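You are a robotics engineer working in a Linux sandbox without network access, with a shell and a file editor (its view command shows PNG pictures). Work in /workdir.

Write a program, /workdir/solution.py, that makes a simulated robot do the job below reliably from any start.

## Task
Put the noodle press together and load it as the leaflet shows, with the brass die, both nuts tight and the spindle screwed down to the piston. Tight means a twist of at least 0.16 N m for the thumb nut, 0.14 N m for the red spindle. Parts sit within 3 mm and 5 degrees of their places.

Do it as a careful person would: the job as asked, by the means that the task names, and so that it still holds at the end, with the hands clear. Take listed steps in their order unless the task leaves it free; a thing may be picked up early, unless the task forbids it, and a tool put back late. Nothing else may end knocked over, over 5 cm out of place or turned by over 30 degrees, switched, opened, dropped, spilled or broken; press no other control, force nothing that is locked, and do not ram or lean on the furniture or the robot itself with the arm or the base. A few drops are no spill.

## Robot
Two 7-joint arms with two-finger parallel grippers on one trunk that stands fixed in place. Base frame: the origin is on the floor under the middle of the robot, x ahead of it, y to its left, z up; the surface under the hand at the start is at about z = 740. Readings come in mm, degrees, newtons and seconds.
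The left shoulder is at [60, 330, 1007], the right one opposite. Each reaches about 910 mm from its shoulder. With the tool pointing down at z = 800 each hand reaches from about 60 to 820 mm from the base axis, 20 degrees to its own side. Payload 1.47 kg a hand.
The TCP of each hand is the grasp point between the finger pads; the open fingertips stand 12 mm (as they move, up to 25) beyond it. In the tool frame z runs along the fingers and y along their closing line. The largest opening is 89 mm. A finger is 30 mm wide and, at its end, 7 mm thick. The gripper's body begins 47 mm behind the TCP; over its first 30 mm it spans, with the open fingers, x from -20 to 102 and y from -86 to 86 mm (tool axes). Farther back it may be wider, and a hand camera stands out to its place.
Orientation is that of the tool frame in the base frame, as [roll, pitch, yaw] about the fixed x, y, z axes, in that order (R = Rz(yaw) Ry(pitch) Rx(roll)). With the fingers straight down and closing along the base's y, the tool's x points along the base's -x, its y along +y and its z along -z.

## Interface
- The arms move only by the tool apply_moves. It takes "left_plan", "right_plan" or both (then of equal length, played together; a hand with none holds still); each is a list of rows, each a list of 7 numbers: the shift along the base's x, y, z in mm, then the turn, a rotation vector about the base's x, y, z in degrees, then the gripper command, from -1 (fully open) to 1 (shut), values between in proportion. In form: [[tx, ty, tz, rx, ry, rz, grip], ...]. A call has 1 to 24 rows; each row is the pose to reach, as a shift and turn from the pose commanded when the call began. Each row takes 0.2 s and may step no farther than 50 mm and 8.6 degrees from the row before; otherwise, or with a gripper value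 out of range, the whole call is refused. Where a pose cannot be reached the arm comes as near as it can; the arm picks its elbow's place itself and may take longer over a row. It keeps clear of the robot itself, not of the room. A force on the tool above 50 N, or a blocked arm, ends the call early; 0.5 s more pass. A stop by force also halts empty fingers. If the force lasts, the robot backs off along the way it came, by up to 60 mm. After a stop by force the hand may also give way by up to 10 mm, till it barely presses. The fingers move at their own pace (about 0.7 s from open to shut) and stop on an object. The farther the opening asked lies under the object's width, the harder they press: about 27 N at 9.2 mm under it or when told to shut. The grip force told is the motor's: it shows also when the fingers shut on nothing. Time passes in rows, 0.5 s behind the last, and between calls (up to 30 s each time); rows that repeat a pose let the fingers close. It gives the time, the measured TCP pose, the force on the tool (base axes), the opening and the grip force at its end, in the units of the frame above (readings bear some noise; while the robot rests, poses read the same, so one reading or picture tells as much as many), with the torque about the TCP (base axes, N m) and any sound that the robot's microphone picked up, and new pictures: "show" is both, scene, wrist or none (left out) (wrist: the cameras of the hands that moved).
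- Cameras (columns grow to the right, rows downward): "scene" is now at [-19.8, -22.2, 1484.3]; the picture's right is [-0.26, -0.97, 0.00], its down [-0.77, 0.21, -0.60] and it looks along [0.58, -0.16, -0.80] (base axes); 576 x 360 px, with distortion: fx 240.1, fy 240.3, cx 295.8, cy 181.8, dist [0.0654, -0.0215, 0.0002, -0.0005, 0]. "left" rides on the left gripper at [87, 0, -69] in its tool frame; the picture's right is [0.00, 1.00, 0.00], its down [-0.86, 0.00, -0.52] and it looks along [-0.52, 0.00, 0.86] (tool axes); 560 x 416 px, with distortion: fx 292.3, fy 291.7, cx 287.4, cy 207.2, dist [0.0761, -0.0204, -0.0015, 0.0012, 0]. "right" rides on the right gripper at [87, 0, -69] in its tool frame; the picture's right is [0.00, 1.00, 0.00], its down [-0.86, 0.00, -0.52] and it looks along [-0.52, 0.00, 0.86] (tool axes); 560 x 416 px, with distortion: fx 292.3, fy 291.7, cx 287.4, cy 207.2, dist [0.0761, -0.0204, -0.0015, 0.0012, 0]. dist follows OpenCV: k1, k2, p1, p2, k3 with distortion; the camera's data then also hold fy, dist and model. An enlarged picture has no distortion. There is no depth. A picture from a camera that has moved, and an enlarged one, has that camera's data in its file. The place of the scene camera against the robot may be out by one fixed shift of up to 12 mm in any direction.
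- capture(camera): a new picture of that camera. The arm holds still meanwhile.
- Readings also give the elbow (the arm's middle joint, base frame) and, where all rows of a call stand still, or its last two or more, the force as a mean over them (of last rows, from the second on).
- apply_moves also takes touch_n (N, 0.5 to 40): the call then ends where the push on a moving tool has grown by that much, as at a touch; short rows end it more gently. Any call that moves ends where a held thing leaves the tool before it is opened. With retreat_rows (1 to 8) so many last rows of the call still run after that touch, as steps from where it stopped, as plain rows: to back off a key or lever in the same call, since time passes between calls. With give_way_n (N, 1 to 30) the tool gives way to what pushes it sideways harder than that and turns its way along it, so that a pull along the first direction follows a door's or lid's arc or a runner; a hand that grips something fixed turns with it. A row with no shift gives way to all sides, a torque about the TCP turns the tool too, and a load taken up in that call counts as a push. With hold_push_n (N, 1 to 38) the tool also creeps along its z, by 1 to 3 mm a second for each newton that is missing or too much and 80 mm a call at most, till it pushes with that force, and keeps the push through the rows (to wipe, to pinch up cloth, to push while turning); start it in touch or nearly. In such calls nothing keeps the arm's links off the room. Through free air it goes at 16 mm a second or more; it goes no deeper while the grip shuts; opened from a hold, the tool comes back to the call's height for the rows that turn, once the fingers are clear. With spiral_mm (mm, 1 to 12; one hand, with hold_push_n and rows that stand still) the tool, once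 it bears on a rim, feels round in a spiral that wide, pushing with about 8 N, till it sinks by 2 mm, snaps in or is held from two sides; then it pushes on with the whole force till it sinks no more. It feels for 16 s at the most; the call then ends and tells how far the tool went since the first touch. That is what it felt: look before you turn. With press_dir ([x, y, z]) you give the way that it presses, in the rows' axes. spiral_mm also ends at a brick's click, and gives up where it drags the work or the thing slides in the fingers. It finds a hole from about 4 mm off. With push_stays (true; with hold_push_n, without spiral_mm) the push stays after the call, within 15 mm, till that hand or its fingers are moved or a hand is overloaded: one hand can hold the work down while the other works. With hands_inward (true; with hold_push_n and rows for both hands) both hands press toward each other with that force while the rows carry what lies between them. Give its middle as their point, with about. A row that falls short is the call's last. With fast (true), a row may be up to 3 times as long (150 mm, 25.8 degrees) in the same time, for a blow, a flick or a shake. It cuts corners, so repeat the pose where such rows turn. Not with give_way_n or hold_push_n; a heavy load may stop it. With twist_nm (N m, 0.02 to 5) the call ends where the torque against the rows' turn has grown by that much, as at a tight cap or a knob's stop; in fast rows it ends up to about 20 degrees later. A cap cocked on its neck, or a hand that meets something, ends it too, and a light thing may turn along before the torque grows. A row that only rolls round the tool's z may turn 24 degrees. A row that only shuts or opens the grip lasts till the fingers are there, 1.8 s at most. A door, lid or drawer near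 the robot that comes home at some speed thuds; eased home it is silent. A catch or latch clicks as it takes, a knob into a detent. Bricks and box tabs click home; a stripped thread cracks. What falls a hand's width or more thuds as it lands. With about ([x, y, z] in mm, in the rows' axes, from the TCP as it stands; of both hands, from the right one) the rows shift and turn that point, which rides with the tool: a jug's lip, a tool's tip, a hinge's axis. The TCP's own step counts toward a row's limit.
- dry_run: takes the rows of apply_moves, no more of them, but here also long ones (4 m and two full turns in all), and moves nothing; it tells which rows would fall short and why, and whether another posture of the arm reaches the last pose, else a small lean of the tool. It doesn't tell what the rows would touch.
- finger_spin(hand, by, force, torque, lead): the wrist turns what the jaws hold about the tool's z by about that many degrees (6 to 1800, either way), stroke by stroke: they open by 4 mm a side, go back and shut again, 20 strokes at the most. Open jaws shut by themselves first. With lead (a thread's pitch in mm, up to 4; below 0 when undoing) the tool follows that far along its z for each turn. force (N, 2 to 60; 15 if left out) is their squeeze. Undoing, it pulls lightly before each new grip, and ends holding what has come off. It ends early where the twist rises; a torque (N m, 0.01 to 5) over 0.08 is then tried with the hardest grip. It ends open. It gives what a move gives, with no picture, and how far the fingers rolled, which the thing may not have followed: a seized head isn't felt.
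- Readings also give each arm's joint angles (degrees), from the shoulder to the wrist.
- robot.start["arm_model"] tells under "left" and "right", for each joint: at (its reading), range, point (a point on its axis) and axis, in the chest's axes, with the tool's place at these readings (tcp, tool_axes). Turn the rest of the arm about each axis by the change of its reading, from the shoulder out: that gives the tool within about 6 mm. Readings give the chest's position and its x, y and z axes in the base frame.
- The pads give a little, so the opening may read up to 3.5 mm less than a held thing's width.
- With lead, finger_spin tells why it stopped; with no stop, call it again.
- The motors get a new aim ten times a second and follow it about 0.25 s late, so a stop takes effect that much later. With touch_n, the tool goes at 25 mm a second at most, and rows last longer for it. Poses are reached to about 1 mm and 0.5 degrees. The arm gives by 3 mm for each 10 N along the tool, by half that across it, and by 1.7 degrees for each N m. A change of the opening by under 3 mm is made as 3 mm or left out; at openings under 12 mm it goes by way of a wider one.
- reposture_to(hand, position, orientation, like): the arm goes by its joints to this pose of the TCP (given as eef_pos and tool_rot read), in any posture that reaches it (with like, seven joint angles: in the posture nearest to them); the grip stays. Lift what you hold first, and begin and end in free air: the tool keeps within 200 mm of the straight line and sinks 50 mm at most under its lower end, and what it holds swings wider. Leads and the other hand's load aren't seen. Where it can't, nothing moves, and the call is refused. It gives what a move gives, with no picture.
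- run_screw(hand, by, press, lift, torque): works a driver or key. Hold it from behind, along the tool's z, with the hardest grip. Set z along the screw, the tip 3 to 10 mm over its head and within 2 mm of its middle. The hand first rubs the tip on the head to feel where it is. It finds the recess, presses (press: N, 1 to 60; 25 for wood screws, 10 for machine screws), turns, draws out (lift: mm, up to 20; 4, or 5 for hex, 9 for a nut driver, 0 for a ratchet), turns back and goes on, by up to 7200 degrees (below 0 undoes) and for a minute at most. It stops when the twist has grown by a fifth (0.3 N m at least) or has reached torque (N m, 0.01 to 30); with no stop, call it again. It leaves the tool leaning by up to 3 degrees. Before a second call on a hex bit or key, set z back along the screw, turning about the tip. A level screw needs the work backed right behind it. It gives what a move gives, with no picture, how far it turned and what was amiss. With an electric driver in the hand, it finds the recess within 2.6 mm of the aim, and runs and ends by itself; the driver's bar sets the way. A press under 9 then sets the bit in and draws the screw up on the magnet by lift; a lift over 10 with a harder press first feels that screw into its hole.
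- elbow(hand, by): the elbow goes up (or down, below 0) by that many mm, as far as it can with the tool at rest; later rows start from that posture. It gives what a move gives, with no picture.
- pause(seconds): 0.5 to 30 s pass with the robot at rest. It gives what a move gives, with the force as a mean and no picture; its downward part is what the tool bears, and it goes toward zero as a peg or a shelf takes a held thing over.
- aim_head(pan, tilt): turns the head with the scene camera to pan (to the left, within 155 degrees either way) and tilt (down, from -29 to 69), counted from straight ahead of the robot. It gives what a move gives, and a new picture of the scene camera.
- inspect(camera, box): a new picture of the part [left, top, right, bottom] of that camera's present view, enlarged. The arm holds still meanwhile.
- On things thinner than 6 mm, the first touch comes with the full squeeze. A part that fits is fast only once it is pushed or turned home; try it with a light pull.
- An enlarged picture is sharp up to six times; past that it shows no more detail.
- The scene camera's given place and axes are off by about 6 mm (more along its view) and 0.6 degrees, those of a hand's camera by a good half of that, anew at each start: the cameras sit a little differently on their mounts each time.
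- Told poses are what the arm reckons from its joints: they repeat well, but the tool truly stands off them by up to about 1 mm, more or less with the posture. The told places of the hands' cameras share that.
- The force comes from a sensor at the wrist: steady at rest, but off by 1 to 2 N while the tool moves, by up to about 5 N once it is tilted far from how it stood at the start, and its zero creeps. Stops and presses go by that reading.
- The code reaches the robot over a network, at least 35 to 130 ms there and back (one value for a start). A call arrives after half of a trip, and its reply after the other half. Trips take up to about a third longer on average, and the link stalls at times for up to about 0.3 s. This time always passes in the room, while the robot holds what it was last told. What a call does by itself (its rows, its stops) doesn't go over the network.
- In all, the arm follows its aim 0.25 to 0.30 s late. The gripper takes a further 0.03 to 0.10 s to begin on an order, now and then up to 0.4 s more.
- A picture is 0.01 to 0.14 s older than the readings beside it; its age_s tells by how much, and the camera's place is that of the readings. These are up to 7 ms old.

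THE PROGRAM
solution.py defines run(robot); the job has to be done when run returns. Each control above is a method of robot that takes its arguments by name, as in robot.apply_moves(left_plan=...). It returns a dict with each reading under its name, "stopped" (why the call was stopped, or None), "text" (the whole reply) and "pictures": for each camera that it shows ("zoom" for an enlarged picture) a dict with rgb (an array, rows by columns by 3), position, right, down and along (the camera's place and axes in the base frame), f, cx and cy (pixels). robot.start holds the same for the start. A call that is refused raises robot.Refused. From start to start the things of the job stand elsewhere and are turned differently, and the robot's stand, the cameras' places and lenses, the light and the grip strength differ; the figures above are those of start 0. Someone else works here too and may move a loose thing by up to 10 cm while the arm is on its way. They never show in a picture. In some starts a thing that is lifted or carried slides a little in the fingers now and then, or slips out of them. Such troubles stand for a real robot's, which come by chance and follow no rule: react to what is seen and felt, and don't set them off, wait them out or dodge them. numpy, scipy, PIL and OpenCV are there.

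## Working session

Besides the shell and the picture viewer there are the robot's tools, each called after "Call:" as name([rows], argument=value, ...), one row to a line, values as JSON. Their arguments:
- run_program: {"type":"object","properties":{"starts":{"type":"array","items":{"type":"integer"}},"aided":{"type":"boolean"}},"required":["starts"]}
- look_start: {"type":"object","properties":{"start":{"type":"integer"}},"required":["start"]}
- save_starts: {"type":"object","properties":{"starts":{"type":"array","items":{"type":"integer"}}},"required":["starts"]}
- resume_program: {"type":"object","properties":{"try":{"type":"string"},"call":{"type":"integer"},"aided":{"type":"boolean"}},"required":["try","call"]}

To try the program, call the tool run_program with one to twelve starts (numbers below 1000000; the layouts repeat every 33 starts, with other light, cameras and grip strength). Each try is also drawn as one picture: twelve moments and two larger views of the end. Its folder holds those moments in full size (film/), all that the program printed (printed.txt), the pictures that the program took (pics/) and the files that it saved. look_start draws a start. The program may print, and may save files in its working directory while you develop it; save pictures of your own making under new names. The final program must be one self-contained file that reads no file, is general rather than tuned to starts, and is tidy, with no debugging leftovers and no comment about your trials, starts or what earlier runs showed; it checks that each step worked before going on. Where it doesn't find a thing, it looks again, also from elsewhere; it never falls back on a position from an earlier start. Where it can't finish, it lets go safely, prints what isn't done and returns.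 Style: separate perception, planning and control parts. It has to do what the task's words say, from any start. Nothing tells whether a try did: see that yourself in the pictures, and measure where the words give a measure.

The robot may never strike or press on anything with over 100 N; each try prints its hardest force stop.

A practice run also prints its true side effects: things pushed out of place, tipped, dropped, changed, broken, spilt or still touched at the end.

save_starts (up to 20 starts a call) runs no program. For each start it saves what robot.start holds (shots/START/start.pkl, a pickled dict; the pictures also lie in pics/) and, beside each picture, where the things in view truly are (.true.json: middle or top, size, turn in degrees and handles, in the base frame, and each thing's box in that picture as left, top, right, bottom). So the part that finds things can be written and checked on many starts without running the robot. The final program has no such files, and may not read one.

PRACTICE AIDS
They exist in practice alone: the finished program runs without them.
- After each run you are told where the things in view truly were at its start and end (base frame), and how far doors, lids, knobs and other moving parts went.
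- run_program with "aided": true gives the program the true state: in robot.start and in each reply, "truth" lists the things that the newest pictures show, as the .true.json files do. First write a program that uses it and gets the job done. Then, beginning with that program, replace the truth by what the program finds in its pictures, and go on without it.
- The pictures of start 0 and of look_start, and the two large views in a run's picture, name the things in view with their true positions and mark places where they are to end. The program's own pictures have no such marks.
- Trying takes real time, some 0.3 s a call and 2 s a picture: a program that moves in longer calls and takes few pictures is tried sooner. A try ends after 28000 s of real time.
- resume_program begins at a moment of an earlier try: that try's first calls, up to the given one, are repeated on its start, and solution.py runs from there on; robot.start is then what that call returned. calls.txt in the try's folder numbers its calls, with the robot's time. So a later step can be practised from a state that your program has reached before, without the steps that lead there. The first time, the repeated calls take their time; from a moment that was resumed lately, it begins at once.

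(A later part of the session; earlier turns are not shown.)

Call:
resume_program(try="019_start2", call=211)

```text
start 2: the program ran to its end; ended at 910 s after 247 calls; force stops 0; side effects: press nut is still touched; press nut is still touched; picture: runs/021_start2/film.png
truly, at the start (base frame, mm): noodle press stand middle [438.0, 118.0, 847.0], turned -88.0 degrees; noodle dish middle [374.0, 312.0, 759.0], turned 36.0 degrees; wooden cradle middle [554.0, 432.0, 748.0], turned 163.0 degrees; brass die middle [339.0, 453.0, 750.0], turned 48.0 degrees; steel barrel middle [610.0, -70.0, 775.0], turned 127.0 degrees; rice dough middle [372.0, -166.0, 769.0], turned -141.0 degrees; piston middle [565.0, 114.0, 757.0], turned 43.0 degrees; cross bar middle [496.0, -150.0, 749.0], turned -85.0 degrees; thumb nut middle [331.0, 42.0, 748.0], turned 12.0 degrees; thumb nut middle [759.0, -64.0, 748.0], turned 71.0 degrees; red spindle middle [650.0, -250.0, 756.0], turned 62.0 degrees; dough board middle [387.0, -114.0, 742.0], turned -74.0 degrees; spindle rest middle [601.0, -165.0, 755.0], turned -86.0 degrees
truly, at the end (base frame, mm): noodle press stand middle [438.0, 118.0, 847.0], turned -89.0 degrees; noodle dish middle [437.0, 119.0, 783.0], turned -10.0 degrees; wooden cradle middle [438.0, 118.0, 824.0], turned 92.0 degrees; brass die middle [438.0, 119.0, 834.0], turned -23.0 degrees; steel barrel middle [438.0, 118.0, 873.0], turned 144.0 degrees; piston middle [439.0, 118.0, 907.0], turned 46.0 degrees; cross bar middle [437.0, 118.0, 936.0], turned -88.0 degrees; thumb nut middle [435.0, 198.0, 950.0], turned 19.0 degrees; thumb nut middle [435.0, 206.0, 970.0], turned 169.0 degrees; red spindle middle [650.0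, -250.0, 756.0], turned 62.0 degrees; dough board middle [387.0, -114.0, 742.0], turned -74.0 degrees; noodle press leaflet middle [793.0, 372.0, 873.0], turned -87.0 degrees; slotted steel die middle [362.0, 554.0, 750.0], turned -86.0 degrees
755s] TROUBLE the thumb nut doesn't go in; it stays 6 mm too high
[376 756s] == step 7
[377 756s] load [-0.44  0.07 -2.18] [ 0.02 -0.4   0.01] 0.87
[380 759s] load [-0.12 -0.04  0.16] [-0.    0.21 -0.  ] 0.86
[381 759s] press [ 0.1   0.24 -0.08] 0.13 0.44
[385 765s] lower left 7.92
[386 766s]    ease 7.90 [-0.2 -0.2  2.6] [ 0.02 -0.01  0.  ]
[387 767s]    ease 7.80 [-0.8 -1.1  5.3] [0.04 0.02 0.02]
[388 768s]    ease 7.80 [-1.2  -1.6   6.31] [0.04 0.03 0.01]
[389 769s]    ease 7.80 [-0.   -1.2   7.21] [0.04 0.05 0.01]
[390 770s]    ease 7.80 [-0.4  -1.6   8.41] [0.04 0.06 0.01]
[392 788s]    spiral -0.20 None
[393 789s] TROUBLE the thumb nut doesn't go in; it stays 8 mm too high
[394 790s] == step 7
[395 790s] load [ 0.36 -0.34 -0.29] [-0.1  -0.23 -0.03] 0.87
[397 796s] load [-0.47  0.29  0.25] [0.13 0.02 0.03] 0.86
[401 803s] plans thumb nut [('Carry', (4.6), 'left', (0, -10, 0))]
[405 814s] look thumb nut [(([ 1.02,  0.53, -0.06]), 0.84, 2.04, 0.5, 0.0)]
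[410 822s] closed thumb nut 29.90 27.6 push [-0.  -0.3  0.1]
[412 824s] load [-0.01 -0.52  0.43] [-0.12 -0.01 -0.02] 0.90
[415 831s] load [-0.04  0.19 -0.32] [0.14 0.08 0.03] 0.89
[416 831s] press [ 1.77  1.75 -0.16] 0.18 0.44
[420 837s] lower left 7.98
[421 838s]    ease 8.00 [-1.3  0.6  4.7] [0.02 0.01 0.01]
[422 839s]    ease 8.00 [-2.   1.1  6.4] [0.01 0.01 0.01]
[423 840s]    ease 8.00 [ 0.3  -0.89  7.41] [0.06 0.03 0.01]
[424 841s]    ease 8.00 [-0.3   1.31  9.31] [0.09 0.07 0.  ]
[426 859s]    spiral -5.40 None
[428 861s] lower left 2.38
[429 862s]    ease 2.40 [0.6  0.51 4.21] [ 0.04 -0.06  0.  ]
[430 863s]    ease 2.40 [-1.9   1.11  6.51] [ 0.06 -0.03  0.01]
[431 864s]    ease 2.40 [-2.3  -0.39  8.01] [0.06 0.01 0.01]
[432 866s]    ease 2.40 [-0.4  -0.29  8.91] [ 0.08  0.04 -0.01]
[434 883s]    spiral -0.80 None
[435 884s] TROUBLE the thumb nut doesn't go in; it stays 2 mm too high
[436 886s] == step 7
[437 886s] load [-0.71  0.07 -6.14] [ 0.08 -0.38  0.02] 0.88
[439 887s] load [ 0.33  0.03 -0.25] [0.04 0.33 0.01] 0.91
[440 887s] press [-0.27 -1.68 -0.73] 0.08 0.55
[444 893s] lower left 8.38
[445 894s]    ease 8.30 [-0.4  0.2  3. ] [0.05 0.02 0.  ]
[446 896s]    ease 8.20 [-1.8  0.9  6.8] [0.11 0.05 0.02]
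[447 896s]    ease 8.20 [-2.2  -0.29  8.1 ] [0.11 0.06 0.01]
[448 898s]    ease 8.20 [-0.3  -0.19  9.2 ] [0.11 0.08 0.01]
[450 909s]    spiral 2.00 None
[451 910s] TROUBLE the thumb nut doesn't go in; it stays 8 mm too high
[451 910s] GAVE UP the thumb nut doesn't go in; it stays 8 mm too high
```

```bash
cd /workdir; ls; wc -l src/*; head -c 6000 runs/021_start2/printed.txt
```

```text
dev
mont.py
pics
runs
shots
solution.py
src
start0
tab.py
    26 src/0_head.py
   431 src/1_geometry.py
   418 src/2_perception.py
   471 src/3_planning.py
   326 src/4_control.py
   359 src/5_job.py
  2031 total
[205 404s] == step 7
[205 404s] plans thumb nut [('Carry', (3.5), 'left', (0, 0, 0))]
[207 407s] look thumb nut [(([-0.74, -2.52, -0.07]), 0.85, 2.14, 0.63, 0.0)]
[212 415s] closed thumb nut 29.50 27.7 push [0.2 0.1 0. ]
[214 416s] load [-0.24 -0.26  0.07] [-0.01  0.1  -0.  ] 0.92
[217 424s] load [-0.08  0.36  0.06] [ 0.01  0.09 -0.  ] 0.92
[218 424s] press [ 0.04 -1.5  -1.03] -0.20 0.54
[222 430s] lower left 3.77
[223 431s]    ease 3.60 [-1.3  0.1  2.6] [ 0.    0.04 -0.  ]
[224 432s]    ease -0.10 [-1.   0.2 -0.8] [ 0.07  0.06 -0.  ]
[227 435s]    pull [ 0.  -0.2  0.3]
[230 439s]    first turn 45 980.20 [-0.47  0.55  3.3 ] 0.04
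[232 442s]    first turn 45 980.10 [-0.6  0.4  3.6] 0.02
[234 445s]    first turn 45 979.90 [-1.15  0.67  3.6 ] 0.03
[236 448s]    first turn 45 979.80 [-0.6  1.4  3.5] 0.03
[240 454s] strokes left (0, 0, 180) 180 5.40 travel 8.17
[243 461s] press [ 0.11  0.07 -0.78] -0.12 0.49
[244 461s] on thread [-0.68 -0.17 -0.2 ] 0.87
[249 470s] closed thumb nut 29.90 28.0 push [-0.9 -0.1  0.1]
[252 477s]    stroke 180 z 978.60 [-4.3  1.1  0.6] twist 0.02
[260 495s]    stroke 180 z 977.50 [-0.9  3.4 -0.1] twist 0.02
[268 512s]    stroke 180 z 976.90 [-0.7  0.8  2.5] twist 0.01
[276 530s]    stroke 180 z 976.90 [-0.9  0.4  2.7] twist 0.03
[284 548s]    stroke 180 z 976.10 [ 3.1 -0.3  2. ] twist 0.03
[292 565s]    stroke 180 z 974.20 [-0.7  0.7  0.3] twist -0.04
[300 583s]    stroke 180 z 973.60 [-0.8  0.6  0.4] twist -0.03
[308 600s]    stroke 180 z 972.70 [-0.11  1.1   0.1 ] twist -0.03
[316 618s]    stroke 180 z 972.40 [ 0.2  0.6 -0.2] twist -0.02
[324 636s]    stroke 180 z 972.20 [-0.3  1.1  2.5] twist -0.03
[332 653s]    stroke 180 z 971.30 [-0.8  1.2  2.5] twist -0.02
[339 668s] STOP apply_moves stopped in row 14 (left hand): the torque grew by the amount asked; the commanded pose is now the measured one
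[339 668s] TROUBLE the left arm stopped: stopped in row 14 (left hand): the torque grew by the amount asked; the commanded pose is now the measured one
[339 668s] == step 7
[339 668s] plans thumb nut [('Carry', (2.8), 'left', (0, 0, 0))]
[341 671s] look thumb nut []
[342 671s] look thumb nut []
[342 671s] TROUBLE the thumb nut is no longer where it was
[342 671s] == step 7
[342 671s] plans thumb nut [('Carry', (5.8), 'right', (0, -15, 0))]
[345 679s] look thumb nut [(([-0.23, -0.77, -0.23]), 0.84, 2.06, 0.48, 0.0)]
[350 689s] closed thumb nut 29.90 27.6 push [-0.6  -0.01  1.69]
[352 691s] load [ 0.44 -0.6   0.31] [-0.16  0.04 -0.04] 0.90
[355 701s] load [-0.18  0.02 -0.1 ] [-0.01  0.43 -0.  ] 0.86
[356 701s] press [-1.66 -0.57 -0.35] -0.25 0.45
[360 707s] lower left 8.46
[361 708s]    ease 8.50 [-0.9 -0.5  3.3] [-0.03 -0.01  0.  ]
[362 709s]    ease 8.40 [-1.  -0.8  4.4] [-0.04  0.02  0.01]
[363 710s]    ease 8.50 [-0.4 -1.   6.5] [-0.07  0.02  0.  ]
[364 711s]    ease 8.40 [-0.6  -1.5   7.61] [-0.07  0.03  0.  ]
[366 729s]    spiral -1.80 None
[368 731s] lower left 6.86
[369 732s]    ease 6.50 [-1.1  -0.61  3.5 ] [-0.01 -0.02 -0.01]
[370 734s]    ease 6.50 [-1.6  -1.21  4.81] [-0.02 -0.03 -0.01]
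[371 735s]    ease 6.50 [-0.6  -1.21  6.81] [-0.06  0.01  0.  ]
[372 736s]    ease 6.50 [-0.8  -1.51  7.91] [-0.09  0.03  0.  ]
[374 754s]    spiral -0.10 None
[375 755s] TROUBLE the thumb nut doesn't go in; it stays 6 mm too high
[376 756s] == step 7
[377 756s] load [-0.44  0.07 -2.18] [ 0.02 -0.4   0.01] 0.87
[380 759s] load [-0.12 -0.04  0.16] [-0.    0.21 -0.  ] 0.86
[381 759s] press [ 0.1   0.24 -0.08] 0.13 0.44
[385 765s] lower left 7.92
[386 766s]    ease 7.90 [-0.2 -0.2  2.6] [ 0.02 -0.01  0.  ]
[387 767s]    ease 7.80 [-0.8 -1.1  5.3] [0.04 0.02 0.02]
[388 768s]    ease 7.80 [-1.2  -1.6   6.31] [0.04 0.03 0.01]
[389 769s]    ease 7.80 [-0.   -1.2   7.21] [0.04 0.05 0.01]
[390 770s]    ease 7.80 [-0.4  -1.6   8.41] [0.04 0.06 0.01]
[392 788s]    spiral -0.20 None
[393 789s] TROUBLE the thumb nut doesn't go in; it stays 8 mm too high
[394 790s] == step 7
[395 790s] load [ 0.36 -0.34 -0.29] [-0.1  -0.23 -0.03] 0.87
[397 796s] load [-0.47  0.29  0.25] [0.13 0.02 0.03] 0.86
[401 803s] plans thumb nut [('Carry', (4.6), 'left', (0, -10, 0))]
[405 814s] look thumb nut [(([ 1.02,  0.53, -0.06]), 0.84, 2.04, 0.5, 0.0)]
[410 822s] closed thumb nut 29.90 27.6 push [-0.  -0.3  0.1]
[412 824s] load [-0.01 -0.52  0.43] [-0.12 -0.01 -0.02] 0.90
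[415 831s] load [-0.04  0.19 -0.32] [0.14 0.08 0.03] 0.89
[416 831s] press [ 1.77  1.75 -0.16] 0.18 0.44
[420 837s] lower left 7.98
[421 838s]    ease 8.00 [-1.3  0.6  4.7] [0.02 0.01 0.01]
[422 839s]    ease 8.00 [-2.   1.1  6.4] [0.01 0.01 0.01]
[423 840s]    ease 8.00 [ 0.3  -0.89  7.41] [0.06 0.03 0.01]
[424 841s]    ease 8.00 [-0.3   1.31  9.31] [0.09 0.07 0.  ]
[426 859s]    spiral -5.40 None
[428 861s] lower left 2.38
[429 862s]    ease 2.40 [0.6  0.51 4.21] [ 0.04 -0.06  0.  ]
[430 863s]    ease 2.40 [-1.9   1.11  6.51] [ 0.06 -0.03  0.01]
[431 864s]    ease 2.40 [-2.3  -0.39  8.01] [0.06 0.01 0.01]
[432 866s]    ease 2.40 [-0.4  -0.29  8.91] [ 0.08  0.04 -0.01]
[434 883s]    spiral -0.80 None
[435 884s] TROUBLE the thumb nut doesn't go in; it stays 2 mm too high
[436 886s] == step 7
[437 886s] load [-0.71  0.07 -6.14] [ 0.08 -0.38  0.02] 0.88
[439 887s] load [ 0.33  0.03 -0.25] [0.04 0.33 0.01] 0.91
[440 887s] press [-0.27 -1.68 -0.73] 0.08 0.55
[444 893s] lower left 8.38
[445 894s]    ease 8.30 [-0.4  0.2  3. ] [0.05 0.02 0.  ]
[446 896s]    ease 8.20 [-1.8  0.9  6.8] [0.11 0.05 0.02]
[447 896s]    ease 8.20 [-2.2  -0.29  8.1 ] [0.11 0.06 0.01]
[448 898s]    ease 8.20 [-0.3  -0.19  9.2 ] [0.11 0.08 0.01]
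[450 909s]    spiral 2.00 None
[451 910s] TROUBLE the thumb nut doesn't go in; it stays 8 mm too high
[451 910s] GAVE UP the thumb nut doesn't go in; it stays 8 mm too high
```

```bash
cd /workdir; cat src/5_job.py
```

```text
# ======================================================================================
# The job
# ======================================================================================

PARKED = {"left": (430, 400, 1230, 0, 0, 0), "right": (430, -300, 1230, 0, 0, 0)}
LIFT = 40.0

# A step of the leaflet: the part, what it sits on and where, how far above that it is set down, the heights above
# that at which it enters something, the last stretch over which it is a snug fit, and its thread.
Step = collections.namedtuple("Step", "shape base place fall narrows snug thread", defaults=(0.0, None))
Thread = collections.namedtuple("Thread", "pitch torque")
STEPS = [
    Step(DISH, STAND, (0, 0, 24.5), 0, (4,)),
    Step(CRADLE, STAND, (0, 0, 76), 0, (139, 112)),
    Step(DIE, CRADLE, (0, 0, 8), 0, (8,)),
    Step(BARREL, DIE, (0, 0, 12.7), 0, (7,)),
    Step(DOUGH, BARREL, (0, 0, 0), 32, (38,)),
    Step(PISTON, BARREL, (0, 0, 53), 0, (17,), snug=13),
    Step(BAR, STAND, (0, 0, 188), 0, (27,)),
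    Step(NUT, STAND, (POST_X, 0, 202), 9, (4,), thread=Thread(1.5, 0.27)),
    Step(NUT, STAND, (-POST_X, 0, 202), 9, (4,), thread=Thread(1.5, 0.27)),
    Step(SPINDLE, BAR, (0, 0, -4), 17, (4,), thread=Thread(4.0, 0.24)),
]


class Job:
    def __init__(self, robot):
        self.rig = Rig(robot)
        self.hands = self.rig.hands
        self.scene, self.press, self.started = None, [], None
        self.failed_puts = 0

    @property
    def stand(self):
        return self.press[0]

    def others(self, thing):
        return [other for other in self.scene.things if other is not thing]

    # --- getting about ---

    def go(self, hand, tool, opening=None):
        if opening is not None:
            hand.asked = opening
        width = hand.opening if hand.load is not None else max(hand.opening, hand.asked)
        other = self.hands[other_side(hand.side)]
        hand.travel(plan_route(self.scene, hand.side, hand.tool, tool, width, hand.load, other.balls))

    def park(self, *hands):
        for hand in hands:
            parked = tool_of(hand.side, PARKED[hand.side])
            if hand.misses(parked, 20, 10):
                self.go(hand, parked)

    def take_turn(self, side):
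        """The hand of a side, with the other one out of its way."""
        self.park(self.hands[other_side(side)])
        return self.hands[side]

    def unfold(self):
        """Brings both arms from any start into their easy posture, clear of the head's view."""
        for hand in sorted(self.hands.values(), key=lambda hand: hand.side == "left"):
            here = stance_of(hand.side, hand.tool)
            wound = hand.joints[6] * (1 if hand.side == "left" else -1)
            here[5] += 360 * round((wound - here[5]) / 360)
            above = np.array([here[0], max(here[1], PARKED["right"][1]), max(here[2], 1130), *here[3:]])
            hand.travel([here, above, np.array(PARKED[hand.side], float)])

    # --- getting to know the room ---

    def survey(self):
        self.unfold()
        self.rig.call("aim_head", pan=0, tilt=52)
        wide = self.rig.head_wide()
        self.scene = Scene(*find_room(wide))
        stands = search(wide, STAND, *WORK_AREA, self.scene.things, slack=6)
        if not stands:
            raise Trouble("the stand isn't in sight")
        self.press = stands[:1]
        self.stand.frame[2, 3] = TABLE_Z
        self.scene.things.append(self.stand)
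        for side in sorted(SIDES, key=lambda side: -length(self.stand.centre - SHOULDERS[side])):
            self.calibrate_hand(self.take_turn(side))
        self.park(*self.hands.values())
        close = self.rig.head_close()
        self.rig.head_error, stand = calibrate([close], self.stand, (0.5, 0.5, 0.1), (9, 9, 9, 0.4, 0.4, 0.4))
        trace("head", self.rig.head_error[:3, 3], rotation_vector(self.rig.head_error[:3, :3]), stand.score)
        close.camera, wide.camera = close.camera @ self.rig.head_error, wide.camera @ self.rig.head_error
        table, leaflets = find_room(wide)
        self.scene = Scene(table, leaflets + self.press)
        self.scene.things += find_missing(close, self.scene, WORK_AREA)
        show(close, self.scene.things, "head")

    def calibrate_hand(self, hand):
        """Finds how the hand's camera truly sits, and where the stand is, from several views of the stand."""
        tools = varied(*viewpoints(self.scene, hand.side, self.stand.centre - 25 * Z, (290, 370, 470, 590)), 4)
        views, hiders = [], []
        for tool in sorted(tools, key=lambda tool: -stance_of(hand.side, tool)[5]):
            self.go(hand, tool, FULL_OPENING)
            views.append(hand.picture(self.stand.skin, 25))
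            hiders.append(hand.fingers)
        place = self.stand.centre[:2]
        guess = Scan(views[-1], STAND, place - 130, place + 130).candidates(0, 1)[0]
        hand.camera_error, stand = calibrate(views, guess, (10, 10, 3), (3, 3, 3, 0.35, 0.35, 0.35), hiders)
        trace("calibrated", hand.side, hand.camera_error[:3, 3], rotation_vector(hand.camera_error[:3, :3]), stand.score, stand.frame[:3, 3], bearing(stand.frame[:3, 0]))
        self.stand.frame = stand.frame

    def loose(self, shape):
        return [thing for thing in self.scene.of(shape) if thing not in self.press]

    def find(self, shape):
        """Makes sure that a loose thing of a shape is known; looks with the head if it isn't."""
        if not self.loose(shape):
            self.park(*self.hands.values())
            close = self.rig.head_close()
            self.scene.things += find_missing(close, self.scene, WORK_AREA, any_tilt=True)
            show(close, self.scene.things, "head")
        if not self.loose(shape):
            raise Trouble(f"the {shape.name} isn't in sight")

    # --- taking ---

    def look_for(self, hand, thing):
        """Measures a loose thing from above; tells whether it is in sight."""
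        tilt = min(thing.shape.tilts, key=lambda tilt: abs(tilt - lean(thing.frame)))
        for points, reach in ((thing.skin, 20), (None, 130)):
            view, place = hand.picture(points, reach), thing.centre[:2]
            found = search(view, thing.shape, place - reach, place + reach, self.others(thing), [tilt], 1 if reach < 50 else 3, hand.fingers)
            trace("look", thing.shape.name, [(t.centre - thing.centre, round(t.score, 2), round(t.rank, 2), round(t.colour, 2), round(lean(t.frame), 1)) for t in found])
            show(view, found[:1], "look")
            if found:
                thing.frame = nearest_twin(thing.shape, found[0].frame, thing.frame)
                return True
        return False

    def pick(self, thing, way):
        """Takes a thing with the hand and grip of a plan, and lifts it."""
        hand, grip = self.take_turn(way.side), way.grip
        planned = thing.frame = way.frames[0]
        self.go(hand, backed(thing.frame @ grip.frame, HOVER), roomy_opening(grip.width))
        if not self.look_for(hand, thing):
            self.scene.things.remove(thing)
            raise Trouble(f"the {thing.shape.name} is no longer where it was")
        if thing.shape is SPINDLE:
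            thing.frame = rolled_like(thing.frame, planned)
        change = inverse(planned) @ thing.frame
        if length(change[:3, 3]) > 12 or length(rotation_vector(change[:3, :3])) > 15:
            raise Trouble(f"the {thing.shape.name} lies differently than seen before")
        hand.close_on(thing.shape, thing.frame @ grip.frame, grip.width)
        hand.load, self.failed_puts = Thing(thing.shape, inverse(hand.tool) @ thing.frame), 0
        self.scene.things.remove(thing)
        hand.straight(shifted(hand.tool, Z * LIFT), 10, rest=1)
        self.measure_load(hand)
        return hand

    def measure_load(self, hand):
        """Sees how the load sits in the fingers."""
        held = hand.held
        if held.shape is DOUGH:
            held.shape = model_dough(hand.opening / 39.4)
        view = hand.picture(held.skin, 10)
        seen = fit_held(view, held, hand.tool, hand.fingers)
        show(view, [seen], "load", hand.fingers)
        trace("load", hand.tool[:3, :3].T @ (seen.centre - held.centre), hand.tool[:3, :3].T @ rotation_vector(seen.frame[:3, :3] @ held.frame[:3, :3].T), round(seen.score, 2))
        if seen.score < 0.35:
            raise Trouble(f"the {held.shape.name} isn't seen in the {hand.side} hand")
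        hand.load.frame = inverse(hand.tool) @ seen.frame

    def present_holds(self, hand, frame, rise, **wishes):
        """The holds at a frame with the grip that a hand has on its load."""
        return Holds(self.scene, hand.load.shape, frame, rise, grips=[Grip(inverse(hand.load.frame), hand.opening, 0, None)], **wishes)

    def lay_down(self, hand, spot=None):
        """Sets the load on the table, at a given frame or wherever that is easiest."""
        shape = hand.load.shape
        ways = [self.present_holds(hand, frame, LIFT).best(hand.side, 0) for frame in
                ([spot] if spot is not None else [each for tilt in shape.tilts for each in free_spots(self.scene, shape, tilt, (), 6)])]
        cost, frame = min(ways, key=lambda way: way[0], default=(np.inf, None))
        if not np.isfinite(cost):
            raise Trouble(f"there is no place to lay the {shape.name} down")
        self.go(hand, shifted(frame, Z * LIFT) @ inverse(hand.load.frame))
        self.measure_load(hand)
        tool = frame @ inverse(hand.load.frame)
        hand.straight(shifted(tool, Z * 15))
        hand.feel_down(tool[2, 3])
        self.scene.things.append(Thing(shape, frame))
        hand.let_go()

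    def hand_over(self, giver, plan):
        """Passes the load to the other hand."""
        taker, grip = self.hands[other_side(giver.side)], plan.put.grip
        self.go(giver, plan.meeting @ inverse(giver.load.frame))
        self.measure_load(giver)
        self.go(taker, backed(giver.held.frame @ plan.second, HOVER), roomy_opening(grip.width))
        view = taker.picture(giver.held.skin, 12)
        seen = fit_thing([view], giver.held, (1.5, 1.5, 1.5, 1, 1, 1), hider([], giver.fingers))
        show(view, [seen], "handover")
        trace("handover", seen.centre - giver.held.centre, seen.score)
        seen.frame = seen.frame @ plan.second @ inverse(grip.frame)
        taker.close_on(seen.shape, seen.frame @ grip.frame, grip.width)
        taker.load = Thing(seen.shape, inverse(taker.tool) @ seen.frame)
        giver.let_go()
        self.park(giver)
        self.measure_load(taker)
        return taker

    def fetch(self, step):
        """Gets a step's part into a hand that can put it."""
        for hand in self.hands.values():
            if hand.load is not None:
                self.measure_load(hand)
                if self.failed_puts < 2:
                    return hand
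                self.lay_down(hand)
        self.find(step.shape)
        for _ in range(3):
            thing = min(self.loose(step.shape), key=lambda thing: length(thing.centre - self.seat_of(step)[:3, 3]))
            picks = Holds(self.scene, thing.shape, thing.frame, LIFT, [thing])
            puts = Holds(self.scene, thing.shape, self.seat_of(step, step.fall), self.rise_for(step), [thing], **self.wishes_for(step))
            plans = [(way.cost, way) for way in best_carries([picks, puts])]
            if not plans or plans[0][0] > 14:
                plans += [(plan.cost + 2, plan) for plan in (plan_relay(self.scene, picks, puts),) if plan]
            if not plans or min(cost for cost, _ in plans) > 30:
                plans += [(plan.cost + 10, plan) for plan in (plan_handover(self.scene, picks, puts),) if plan]
            trace("plans", step.shape.name, [(type(p).__name__, round(c, 1), getattr(p, "take", p).side, getattr(p, "take", p).grip.family) for c, p in plans])
            if not plans:
                break
            plan = min(plans, key=lambda pair: pair[0])[1]
            if isinstance(plan, Carry):
                return self.pick(thing, plan)
            hand = self.pick(thing, plan.take)
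            if isinstance(plan, Handover):
                return self.hand_over(hand, plan)
            self.lay_down(hand, plan.take.frames[1])
        raise Trouble(f"no hand can bring the {step.shape.name} to its place")

    # --- putting ---

    def seat_of(self, step, above=0.0):
        base = next(thing for thing in self.press if thing.shape is step.base)
        return pose(carry(base.frame, step.place) + Z * above, self.stand.frame[:3, :3])

    @staticmethod
    def rise_for(step):
        return max(step.narrows) + 15.0

    @staticmethod
    def wishes_for(step):
        return {"upright": 3.0 if step.shape is NUT else 1.0, "spin": 90.0} if step.thread else {}

    def measure_press(self, hand, riders=()):
        """Sees where the press stands, as the hand's camera has it from here."""
        parts = self.press + list(riders)
        view = hand.picture(np.vstack([thing.skin for thing in parts]), 10)
        for thing in parts[::-1]:
            thing.frame = shifted(thing.frame, Z * (TABLE_Z - self.stand.frame[2, 3]))
        hidden_by = hider(parts + ([hand.held] if hand.load else []), hand.fingers)
        seen = fit_thing([view], self.stand, (2, 2, 0.7, 0, 0, 0.5), hidden_by, riders=parts[1:])
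        trace("press", seen.frame[:3, 3] - self.stand.frame[:3, 3], wrap(bearing(seen.frame[:3, 0]) - bearing(self.stand.frame[:3, 0])), round(seen.score, 2))
        motion = seen.frame @ inverse(self.stand.frame)
        for thing in parts:
            thing.frame = motion @ thing.frame
        show(view, parts, "press", hidden_by)
        return view

    def put(self, hand, step):
        """Sets the load into its place in the press, or onto its thread, and lets go."""
        rise = self.rise_for(step)
        cost, goal = self.present_holds(hand, self.seat_of(step, step.fall), rise, **self.wishes_for(step)).best(hand.side, 0)
        if not np.isfinite(cost):
            self.failed_puts = 2
            raise Trouble(f"the {step.shape.name} can't be put as it sits in the fingers")

        def aim(above):
            return nearest_twin(step.shape, self.seat_of(step, step.fall + above), goal) @ inverse(hand.load.frame)
        aside = 0.0 if step.shape.period != 180 else step.shape.skin[:, 1].max() + 12
        towards_arm = goal[:3, 1] * np.sign(goal[:3, 1] @ (SHOULDERS[hand.side] - goal[:3, 3]))
        self.go(hand, shifted(aim(rise), aside * towards_arm))
        self.measure_load(hand)
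        self.measure_press(hand)
        self.failed_puts += 1
        hand.straight(aim(rise - 3))
        hand.straight(aim(rise - 7))
        hand.lower(aim(0)[2, 3], step.narrows, step.snug)
        thing = Thing(step.shape, self.seat_of(step))
        if step.thread:
            hand.start_thread(hand.held.centre, free_turn(self.scene, hand.side, hand.tool, hand.held.centre, hand.opening), step.thread)
            thing.frame = hand.held.frame
        hand.let_go()
        self.scene.things.append(thing)
        return thing

    def tighten(self, thing, step):
        """Screws a part that sits on its thread down until it is tight."""
        travel = thing.frame[2, 3] - self.seat_of(step)[2, 3]
        plan = plan_strokes(Holds(self.scene, step.shape, rolled_like(self.seat_of(step), thing.frame), max(travel, 1), [thing]))
        trace("strokes", plan.side, plan.grip.family, plan.angle, round(plan.cost, 1), "travel", travel)
        hand, thing.frame = self.take_turn(plan.side), shifted(plan.frame, Z * travel)
        self.go(hand, backed(thing.frame @ plan.grip.frame, HOVER), roomy_opening(plan.grip.width))
        self.measure_press(hand, [thing])
        view = hand.picture(thing.skin, 15)
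        seen = fit_thing([view], thing, (1.5, 1.5, 3, 0, 0, 10 if step.shape.period else 0), hider(self.press, hand.fingers))
        trace("on thread", seen.centre - thing.centre, seen.score)
        show(view, [seen], "thread")
        thing.frame = seen.frame
        hand.close_on(step.shape, thing.frame @ plan.grip.frame, plan.grip.width)
        torque = hand.screw(thing.centre, plan.angle, step.thread, thing.frame[2, 3] - self.seat_of(step)[2, 3])
        print(f"the {step.shape.name} is tight at {torque:.2f} N m")
        hand.let_go()
        thing.frame = self.seat_of(step)
        return hand

    def confirm(self, hand, thing, step):
        """Checks by sight that a part sits in its place."""
        self.measure_press(hand, [thing])
        view = hand.picture(thing.skin, 15)
        hidden_by = hider(self.press, hand.fingers)
        seen = max((fit_thing([view], Thing(thing.shape, thing.frame @ turn(Z * yaw)), (2, 2, 2.5, 2, 2, 10 if yaws[1:] else 1), hidden_by)
                    for yaws in [(0, 20, 40) if thing.shape is SPINDLE else (0,)] for yaw in yaws), key=lambda each: each.score)
        miss = seen.centre - thing.centre
        trace("placed", step.shape.name, self.stand.frame[:3, :3].T @ miss, lean(seen.frame), seen.score)
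        show(view, [seen], "placed", hidden_by)
        thing.frame = shifted(thing.frame, miss * (0.5, 0.5, 0))
        self.press.append(thing)

    def install(self, step):
        hand = self.fetch(step)
        thing = self.put(hand, step)
        if step.thread:
            hand = self.tighten(thing, step)
        self.confirm(hand, thing, step)

    def recover(self):
        """After a setback: finds out what the hands still hold, and draws them back."""
        for hand in self.hands.values():
            if hand.load is not None and not hand.is_holding():
                trace("lost", hand.load.shape.name, "at", hand.held.centre)
                hand.load = None

    def complete(self):
        setbacks = 0
        while len(self.press) <= len(STEPS):
            dump(self, len(self.press) - 1)
            try:
                self.install(STEPS[len(self.press) - 1])
            except Trouble as trouble:
                trace("TROUBLE", trouble)
                setbacks += 1
                if setbacks > 5:
                    raise
                self.recover()


def run(robot):
    job = Job(robot)
    job.survey()
    job.complete()
```

```bash
cd /workdir; cat src/4_control.py
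```

```text
# ======================================================================================
# Control
# ======================================================================================

ROWS_PER_CALL = 24
GIVE = np.array([0.15, 0.15, 0.3])  # mm that the tool gives for each newton, in its own axes
TWIST_GIVE = 1.7  # degrees for each N m


class Rig:
    """The robot with its latest readings."""

    def __init__(self, robot):
        self.robot, self.readings = robot, robot.start
        self.hands = {side: Hand(self, side) for side in SIDES}
        self.head_error = np.eye(4)

    def call(self, name, **arguments):
        try:
            reply = getattr(self.robot, name)(**arguments)
        except self.robot.Refused as refusal:
            raise Trouble(f"{name} was refused: {refusal}") from None
        if "left_eef_pos" in reply:
            self.readings = reply
        return reply

    def picture(self, camera, box, error):
        view = View.of(self.call("inspect", camera=camera, box=[int(round(edge)) for edge in box])["pictures"]["zoom"])
        view.camera = view.camera @ error
        return view

    def head_wide(self):
        return self.picture("scene", self._head_box(), self.head_error)

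    def head_close(self):
        """One sharp picture of the work area, joined from enlarged tiles."""
        head = View.of(self.call("aim_head", pan=0, tilt=52)["pictures"]["scene"])
        (near, right), (far, left) = WORK_AREA
        corners = head.project([(near, left, TABLE_Z), (near, right, TABLE_Z), (far + 20, 0, TABLE_Z + 90), (near, 0, TABLE_Z)])
        columns, rows = self._head_box()[2:]
        first, last, top, bottom = max(corners[0, 0], 0), min(corners[1, 0], columns), corners[2, 1], corners[3, 1]
        width = max((last - first + 12) / 3, (bottom - top + 6) / 2 * columns / rows)
        height = width * rows / columns
        return View.joined([self.picture("scene", (column, row, column + width, row + height), self.head_error)
                            for row in (top, bottom - height) for column in np.linspace(first, last - width, 3)])

    def _head_box(self):
        return (0, 0, *np.shape(self.robot.start["pictures"]["scene"]["rgb"])[1::-1])


class Hand:
    """One arm with its gripper and camera; load is what it holds, as a Thing in the tool frame."""

    def __init__(self, rig, side):
        self.rig, self.side = rig, side
        self.asked, self.load, self.free = FULL_OPENING, None, None
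        self.camera_error = np.eye(4)

    def _reading(self, name):
        return np.array(self.rig.readings[f"{self.side}_{name}"], float)

    @property
    def tool(self):
        return pose(self._reading("eef_pos"), Rotation.from_euler("xyz", self._reading("tool_rot"), degrees=True).as_matrix())

    @property
    def opening(self):
        return float(self._reading("grip_width"))

    @property
    def joints(self):
        return self._reading("joint angles")

    @property
    def fingers(self):
        return fingers_at(self.tool, self.opening)

    @property
    def balls(self):
        return arm_balls(self.side, self.tool, self.opening, self.load)

    @property
    def held(self):
        """The load where it is now."""
        return Thing(self.load.shape, self.tool @ self.load.frame)

    def picture(self, points=None, margin=0.0):
        """A picture of the hand's camera, enlarged to some points and a margin in mm around them."""
        lens = self.rig.robot.start["pictures"][self.side]
        size = np.array(np.shape(lens["rgb"])[1::-1], float)
        box = np.append((0, 0), size)
        if points is not None:
            seen = carry(inverse(self.tool @ CAMERA_AT), points)
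            depths = np.maximum(seen[:, 2:], 30.0)
            pixels = np.clip((lens["cx"], lens["cy"]) + lens["f"] * seen[:, :2] / depths, 0, size)
            span = np.ptp(pixels, axis=0) + 2 * (margin + 3) * lens["f"] / depths.min()
            half = size * np.clip((span / size).max(), 1 / 5, 1) / 2
            middle = np.clip((pixels.min(0) + pixels.max(0)) / 2, half, size - half)
            box = np.append(middle - half, middle + half)
        return self.rig.picture(self.side, box, self.camera_error)

    # --- motions ---

    def play(self, rows, **guards):
        """Plays rows of shift, turn and opening; tells whether a guard has ended them."""
        plan = [[*map(float, row[:6]), float(np.clip(1 - 2 * row[6] / FULL_OPENING, -1, 1))] for row in rows]
        stop = self.rig.call("apply_moves", **{f"{self.side}_plan": plan}, **guards)["stopped"]
        if stop and "left the tool" in stop and self.load is not None:
            raise Trouble(f"the {self.load.shape.name} slipped in the {self.side} hand")
        if stop and not ("was asked" in stop or "left the tool" in stop or "spiral_mm" in guards):
            raise Trouble(f"the {self.side} arm stopped: {stop}")
        return bool(stop)

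    def follow(self, tools, rest=0, **guards):
        """Goes through tool poses, one per row, and rests at the last."""
        origin, tools = self.tool, list(tools) + [tools[-1]] * rest
        for first in range(0, len(tools), ROWS_PER_CALL):
            part = tools[first:first + ROWS_PER_CALL]
            rows = [[*(tool[:3, 3] - origin[:3, 3]), *rotation_vector(tool[:3, :3] @ origin[:3, :3].T), self.asked] for tool in part]
            if self.play(rows, **guards):
                return True
            origin = part[-1]
        return False

    def straight(self, tool, step=20.0, rest=0, **guards):
        """Goes straight to a pose nearby."""
        start = self.tool
        shift, vector = tool[:3, 3] - start[:3, 3], rotation_vector(tool[:3, :3] @ start[:3, :3].T)
        count = max(1, math.ceil(length(shift) / step), math.ceil(length(vector) / 4))
        return self.follow([pose(start[:3, 3] + shift * k / count, rotation(vector * k / count) @ start[:3, :3])
                            for k in range(1, count + 1)], rest, **guards)

    def travel(self, route):
        """Follows a planned route and makes sure that the tool has come to its end."""
        step = 42.0 if self.load is None else 32.0
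        end = tool_of(self.side, route[-1])
        self.follow(poses_along(self.side, route, step, 7.5, eased=True), rest=1)
        if self.misses(end, 6.0, 3.0) or np.abs(self.joints - Postures(self.side, end).readings).max() > 18:
            self.reposture(end)
        if self.misses(end, 6.0, 3.0):
            raise Trouble(f"the {self.side} hand fell short of its aim")

    def misses(self, tool, shift, angle):
        miss = inverse(tool) @ self.tool
        return length(miss[:3, 3]) > shift or length(rotation_vector(miss[:3, :3])) > angle

    def reposture(self, tool):
        self.rig.call("reposture_to", hand=self.side, position=tool[:3, 3].tolist(),
                      orientation=Rotation.from_matrix(tool[:3, :3]).as_euler("xyz", degrees=True).tolist(),
                      like=Postures(self.side, tool).readings.tolist())

    def set_opening(self, opening):
        self.asked = opening
        self.play([[0, 0, 0, 0, 0, 0, opening]] * 2)

    def pinch_softly(self, width):
        """Squeezes something soft just enough to carry it."""
        self.set_opening(width - 6.8)
        self.rest()
        if self._reading("gripper_force") < 2.6:
            self.set_opening(self.asked - 3.0)

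    def rest(self):
        self.set_opening(self.asked)

    def is_holding(self):
        self.rest()
        return self.opening > 3.5 and self._reading("gripper_force") > 1.2

    def close_on(self, shape, tool, width):
        """Comes along the tool's axis to a pose and grips a thing of some width there."""
        self.straight(backed(tool, HOVER - 15))
        if self.straight(tool, 5, touch_n=5.0) and self.misses(tool, 3, 3):
            self.straight(backed(tool, HOVER))
            raise Trouble(f"the fingers met something on their way to the {shape.name}")
        self.straight(tool)
        self.tare()
        if shape is DOUGH:
            self.pinch_softly(width)
        else:
            self.set_opening(0.0)
        trace("closed", shape.name, self.opening, self._reading("gripper_force"), "push", self.push)
        if abs(self.opening - width) > (11.0 if shape is DOUGH else 6.0):
            self.set_opening(roomy_opening(width))
            self.straight(backed(tool, HOVER))
            raise Trouble(f"the fingers didn't close on the {shape.name}")

    def let_go(self):
        """Opens the fingers, if they grip, and draws back along the tool's axis."""
        soft, self.load = self.load is not None and self.load.shape is DOUGH, None
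        if self.asked < self.opening - 1 or soft:
            self.set_opening(roomy_opening(self.opening + 6 * soft))
        self.straight(backed(self.tool, HOVER), 15, rest=1)

    # --- feeling ---

    def tare(self):
        """Takes the present force and torque as those of a free tool."""
        self.rest()
        self.free = np.array([self._reading("ft_force"), self._reading("torque")]) @ self.tool[:3, :3]

    @property
    def push(self):
        return self._reading("ft_force") - self.tool[:3, :3] @ self.free[0]

    @property
    def twist(self):
        return self._reading("torque") - self.tool[:3, :3] @ self.free[1]

    def give_way(self, down_force, sideways=1.0):
        """Shifts and turns the tool so that it presses down with a force, and is relieved of what pushes it aside."""
        axes = self.tool[:3, :3]
        shift = axes @ (GIVE * (axes.T @ (self.push * (sideways, sideways, 1) - down_force * Z)))
        self.play([[*shift, 0, 0, sideways * TWIST_GIVE * self.twist[2], self.asked]] * 2)

    def feel_down(self, seat_height, narrows=()):
        """Sinks until the load touches something; it goes slowly at the narrows, given as heights above the seat."""
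        here, heights = self.tool, [self.tool[2, 3] - seat_height]
        while heights[-1] > -3.0:
            heights.append(heights[-1] - (1.5 if any(-3 < heights[-1] - narrow < 8 for narrow in (0, *narrows)) else 4.5))
        return self.follow([shifted(here, Z * (height - heights[0])) for height in heights[1:] or heights], touch_n=3.0)

    def ease_down(self, seat_height, hardest):
        """Presses the load on while giving way to the side; tells whether it has come loose or home."""
        heights = [self.tool[2, 3]]
        while len(heights) < 25:
            wanted = min(max(self.push[2], 0) + 6.0, hardest(heights[-1] - seat_height))
            self.give_way(wanted, 1.6)
            heights.append(self.tool[2, 3])
            trace("   ease", round(heights[-1] - seat_height, 1), self.push, self.twist)
            if heights[-1] < seat_height + 0.6 or (heights[0] - heights[-1] > 2 and self.push[2] < 2):
                return True
            if len(heights) > 4 and heights[-4] - heights[-1] < 0.25 and self.push[2] > wanted - 2.5:
                break
        return False

    def spiral_in(self):
        """Feels round for the hole under the load; tells whether it sank."""
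        self.give_way(1.0)
        start = self.tool[2, 3]
        self.play([[0, 0, 0, 0, 0, 0, self.asked]] * 2, hold_push_n=9.0, press_dir=[0, 0, -1], spiral_mm=3.5)
        trace("   spiral", self.tool[2, 3] - start, self.rig.readings["stopped"])
        return self.tool[2, 3] < start - 1.8

    def lower(self, seat_height, narrows, snug=0.0):
        """Lowers the load until it bears on its seat; snug is the last stretch over which it needs a firm push."""
        near_enough = 2.0 if snug else min(4.5, 0.55 * min(narrows))
        self.tare()
        for _ in range(8):
            self.feel_down(seat_height, narrows)
            left = self.tool[2, 3] - seat_height
            trace("lower left", round(left, 2))
            if left > 0.8:
                loose = self.ease_down(seat_height, lambda height: 36.0 if height < snug else 10.0)
                left = self.tool[2, 3] - seat_height
                if left > near_enough and not (loose or self.spiral_in()):
                    break
                self.give_way(0.5)
            if left <= near_enough:
                return
        self.give_way(0.0)
        raise Trouble(f"the {self.load.shape.name} doesn't go in; it stays {left:.0f} mm too high")

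    # --- screwing ---

    def twist_about(self, centre):
        """The torque with which the load resists a clockwise turn about an upright axis."""
        return self.twist[2] + np.cross(self.tool[:3, 3] - centre, self.push)[2] / 1000

    def turn_down(self, centre, angle, pitch, **guards):
        """Turns clockwise about an upright axis and follows a thread; gives the angle turned."""
        start = self.tool
        self.follow([shifted(turned_about(start, centre, Z * -part), Z * -pitch * part / 360)
                     for part in np.linspace(0, angle, 1 + math.ceil(angle / 8))[1:]], rest=0 if guards else 1, **guards)
        return (-rotation_vector(self.tool[:3, :3] @ start[:3, :3].T)[2] + 90) % 360 - 90

    def start_thread(self, centre, angle, thread):
        """Gives a load that sits on its thread a first turn under a light push."""
        self.give_way(4.0)
        self.play([[0, 0, 2.5, 0, 0, 0, 0]] * 2); trace("   pull", self.push); self.give_way(4.0); self.give_way(4.0)
        for part in np.diff(np.linspace(0, angle, 1 + math.ceil(angle / 45))):
            self.turn_down(centre, part, thread.pitch, twist_nm=thread.torque)
            trace("   first turn", round(part), self.tool[2, 3], self.push, self.twist_about(centre))
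            self.give_way(4.0)
        self.give_way(0.0)

    def stroke(self, centre, angle, thread):
        """One stroke on a thread; gives the angle turned and, if it has come tight, the torque."""
        turned = 0.0
        while turned < angle - 4:
            turned += max(self.turn_down(centre, angle - turned, thread.pitch, twist_nm=0.6 * thread.torque), 1.0)
            self.rest()
            trace("   stroke", round(turned), "z", self.tool[2, 3], self.push, "twist", self.twist_about(centre))
            while turned < angle + 12 and (self.twist_about(centre) > 0.3 * thread.torque or turned < angle - 4):
                if self.twist_about(centre) >= thread.torque:
                    return turned, self.twist_about(centre)
                self.turn_down(centre, 2.0, thread.pitch)
                turned += 2.0
                trace("   creep", round(turned), self.push, "twist", self.twist_about(centre))
                if self.twist_about(centre) < 0.25 * thread.torque:
                    break
        return turned, None

    def screw(self, centre, angle, thread, travel):
        """Screws the gripped part down stroke by stroke, about that far, until it is tight; gives the torque reached."""
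        start, centre, sunk = self.tool, centre.copy(), 0.0
        wide = roomy_opening(self.opening)
        while sunk < travel + 4.0:
            before = self.tool
            self.give_way(1.5)
            start = shifted(start, (self.tool - before)[:3, 3] * (1, 1, 0))
            turned, torque = self.stroke(centre, angle, thread)
            sunk += thread.pitch * turned / 360
            lever = np.eye(3) - rotation(Z * -turned)
            centre += lever.T @ self.push * GIVE[0] / (lever[0] @ lever[0] + 0.5)
            self.give_way(0.0)
            self.set_opening(wide)
            if torque:
                return torque
            grip = shifted(start, Z * -min(sunk, travel))
            self.follow([turned_about(grip, centre, Z * -part) for part in np.linspace(turned, 0, 1 + math.ceil(turned / 8))[1:]], rest=1)
            self.tare()
            self.set_opening(0.0)
        raise Trouble("the thread turns without coming tight")
```

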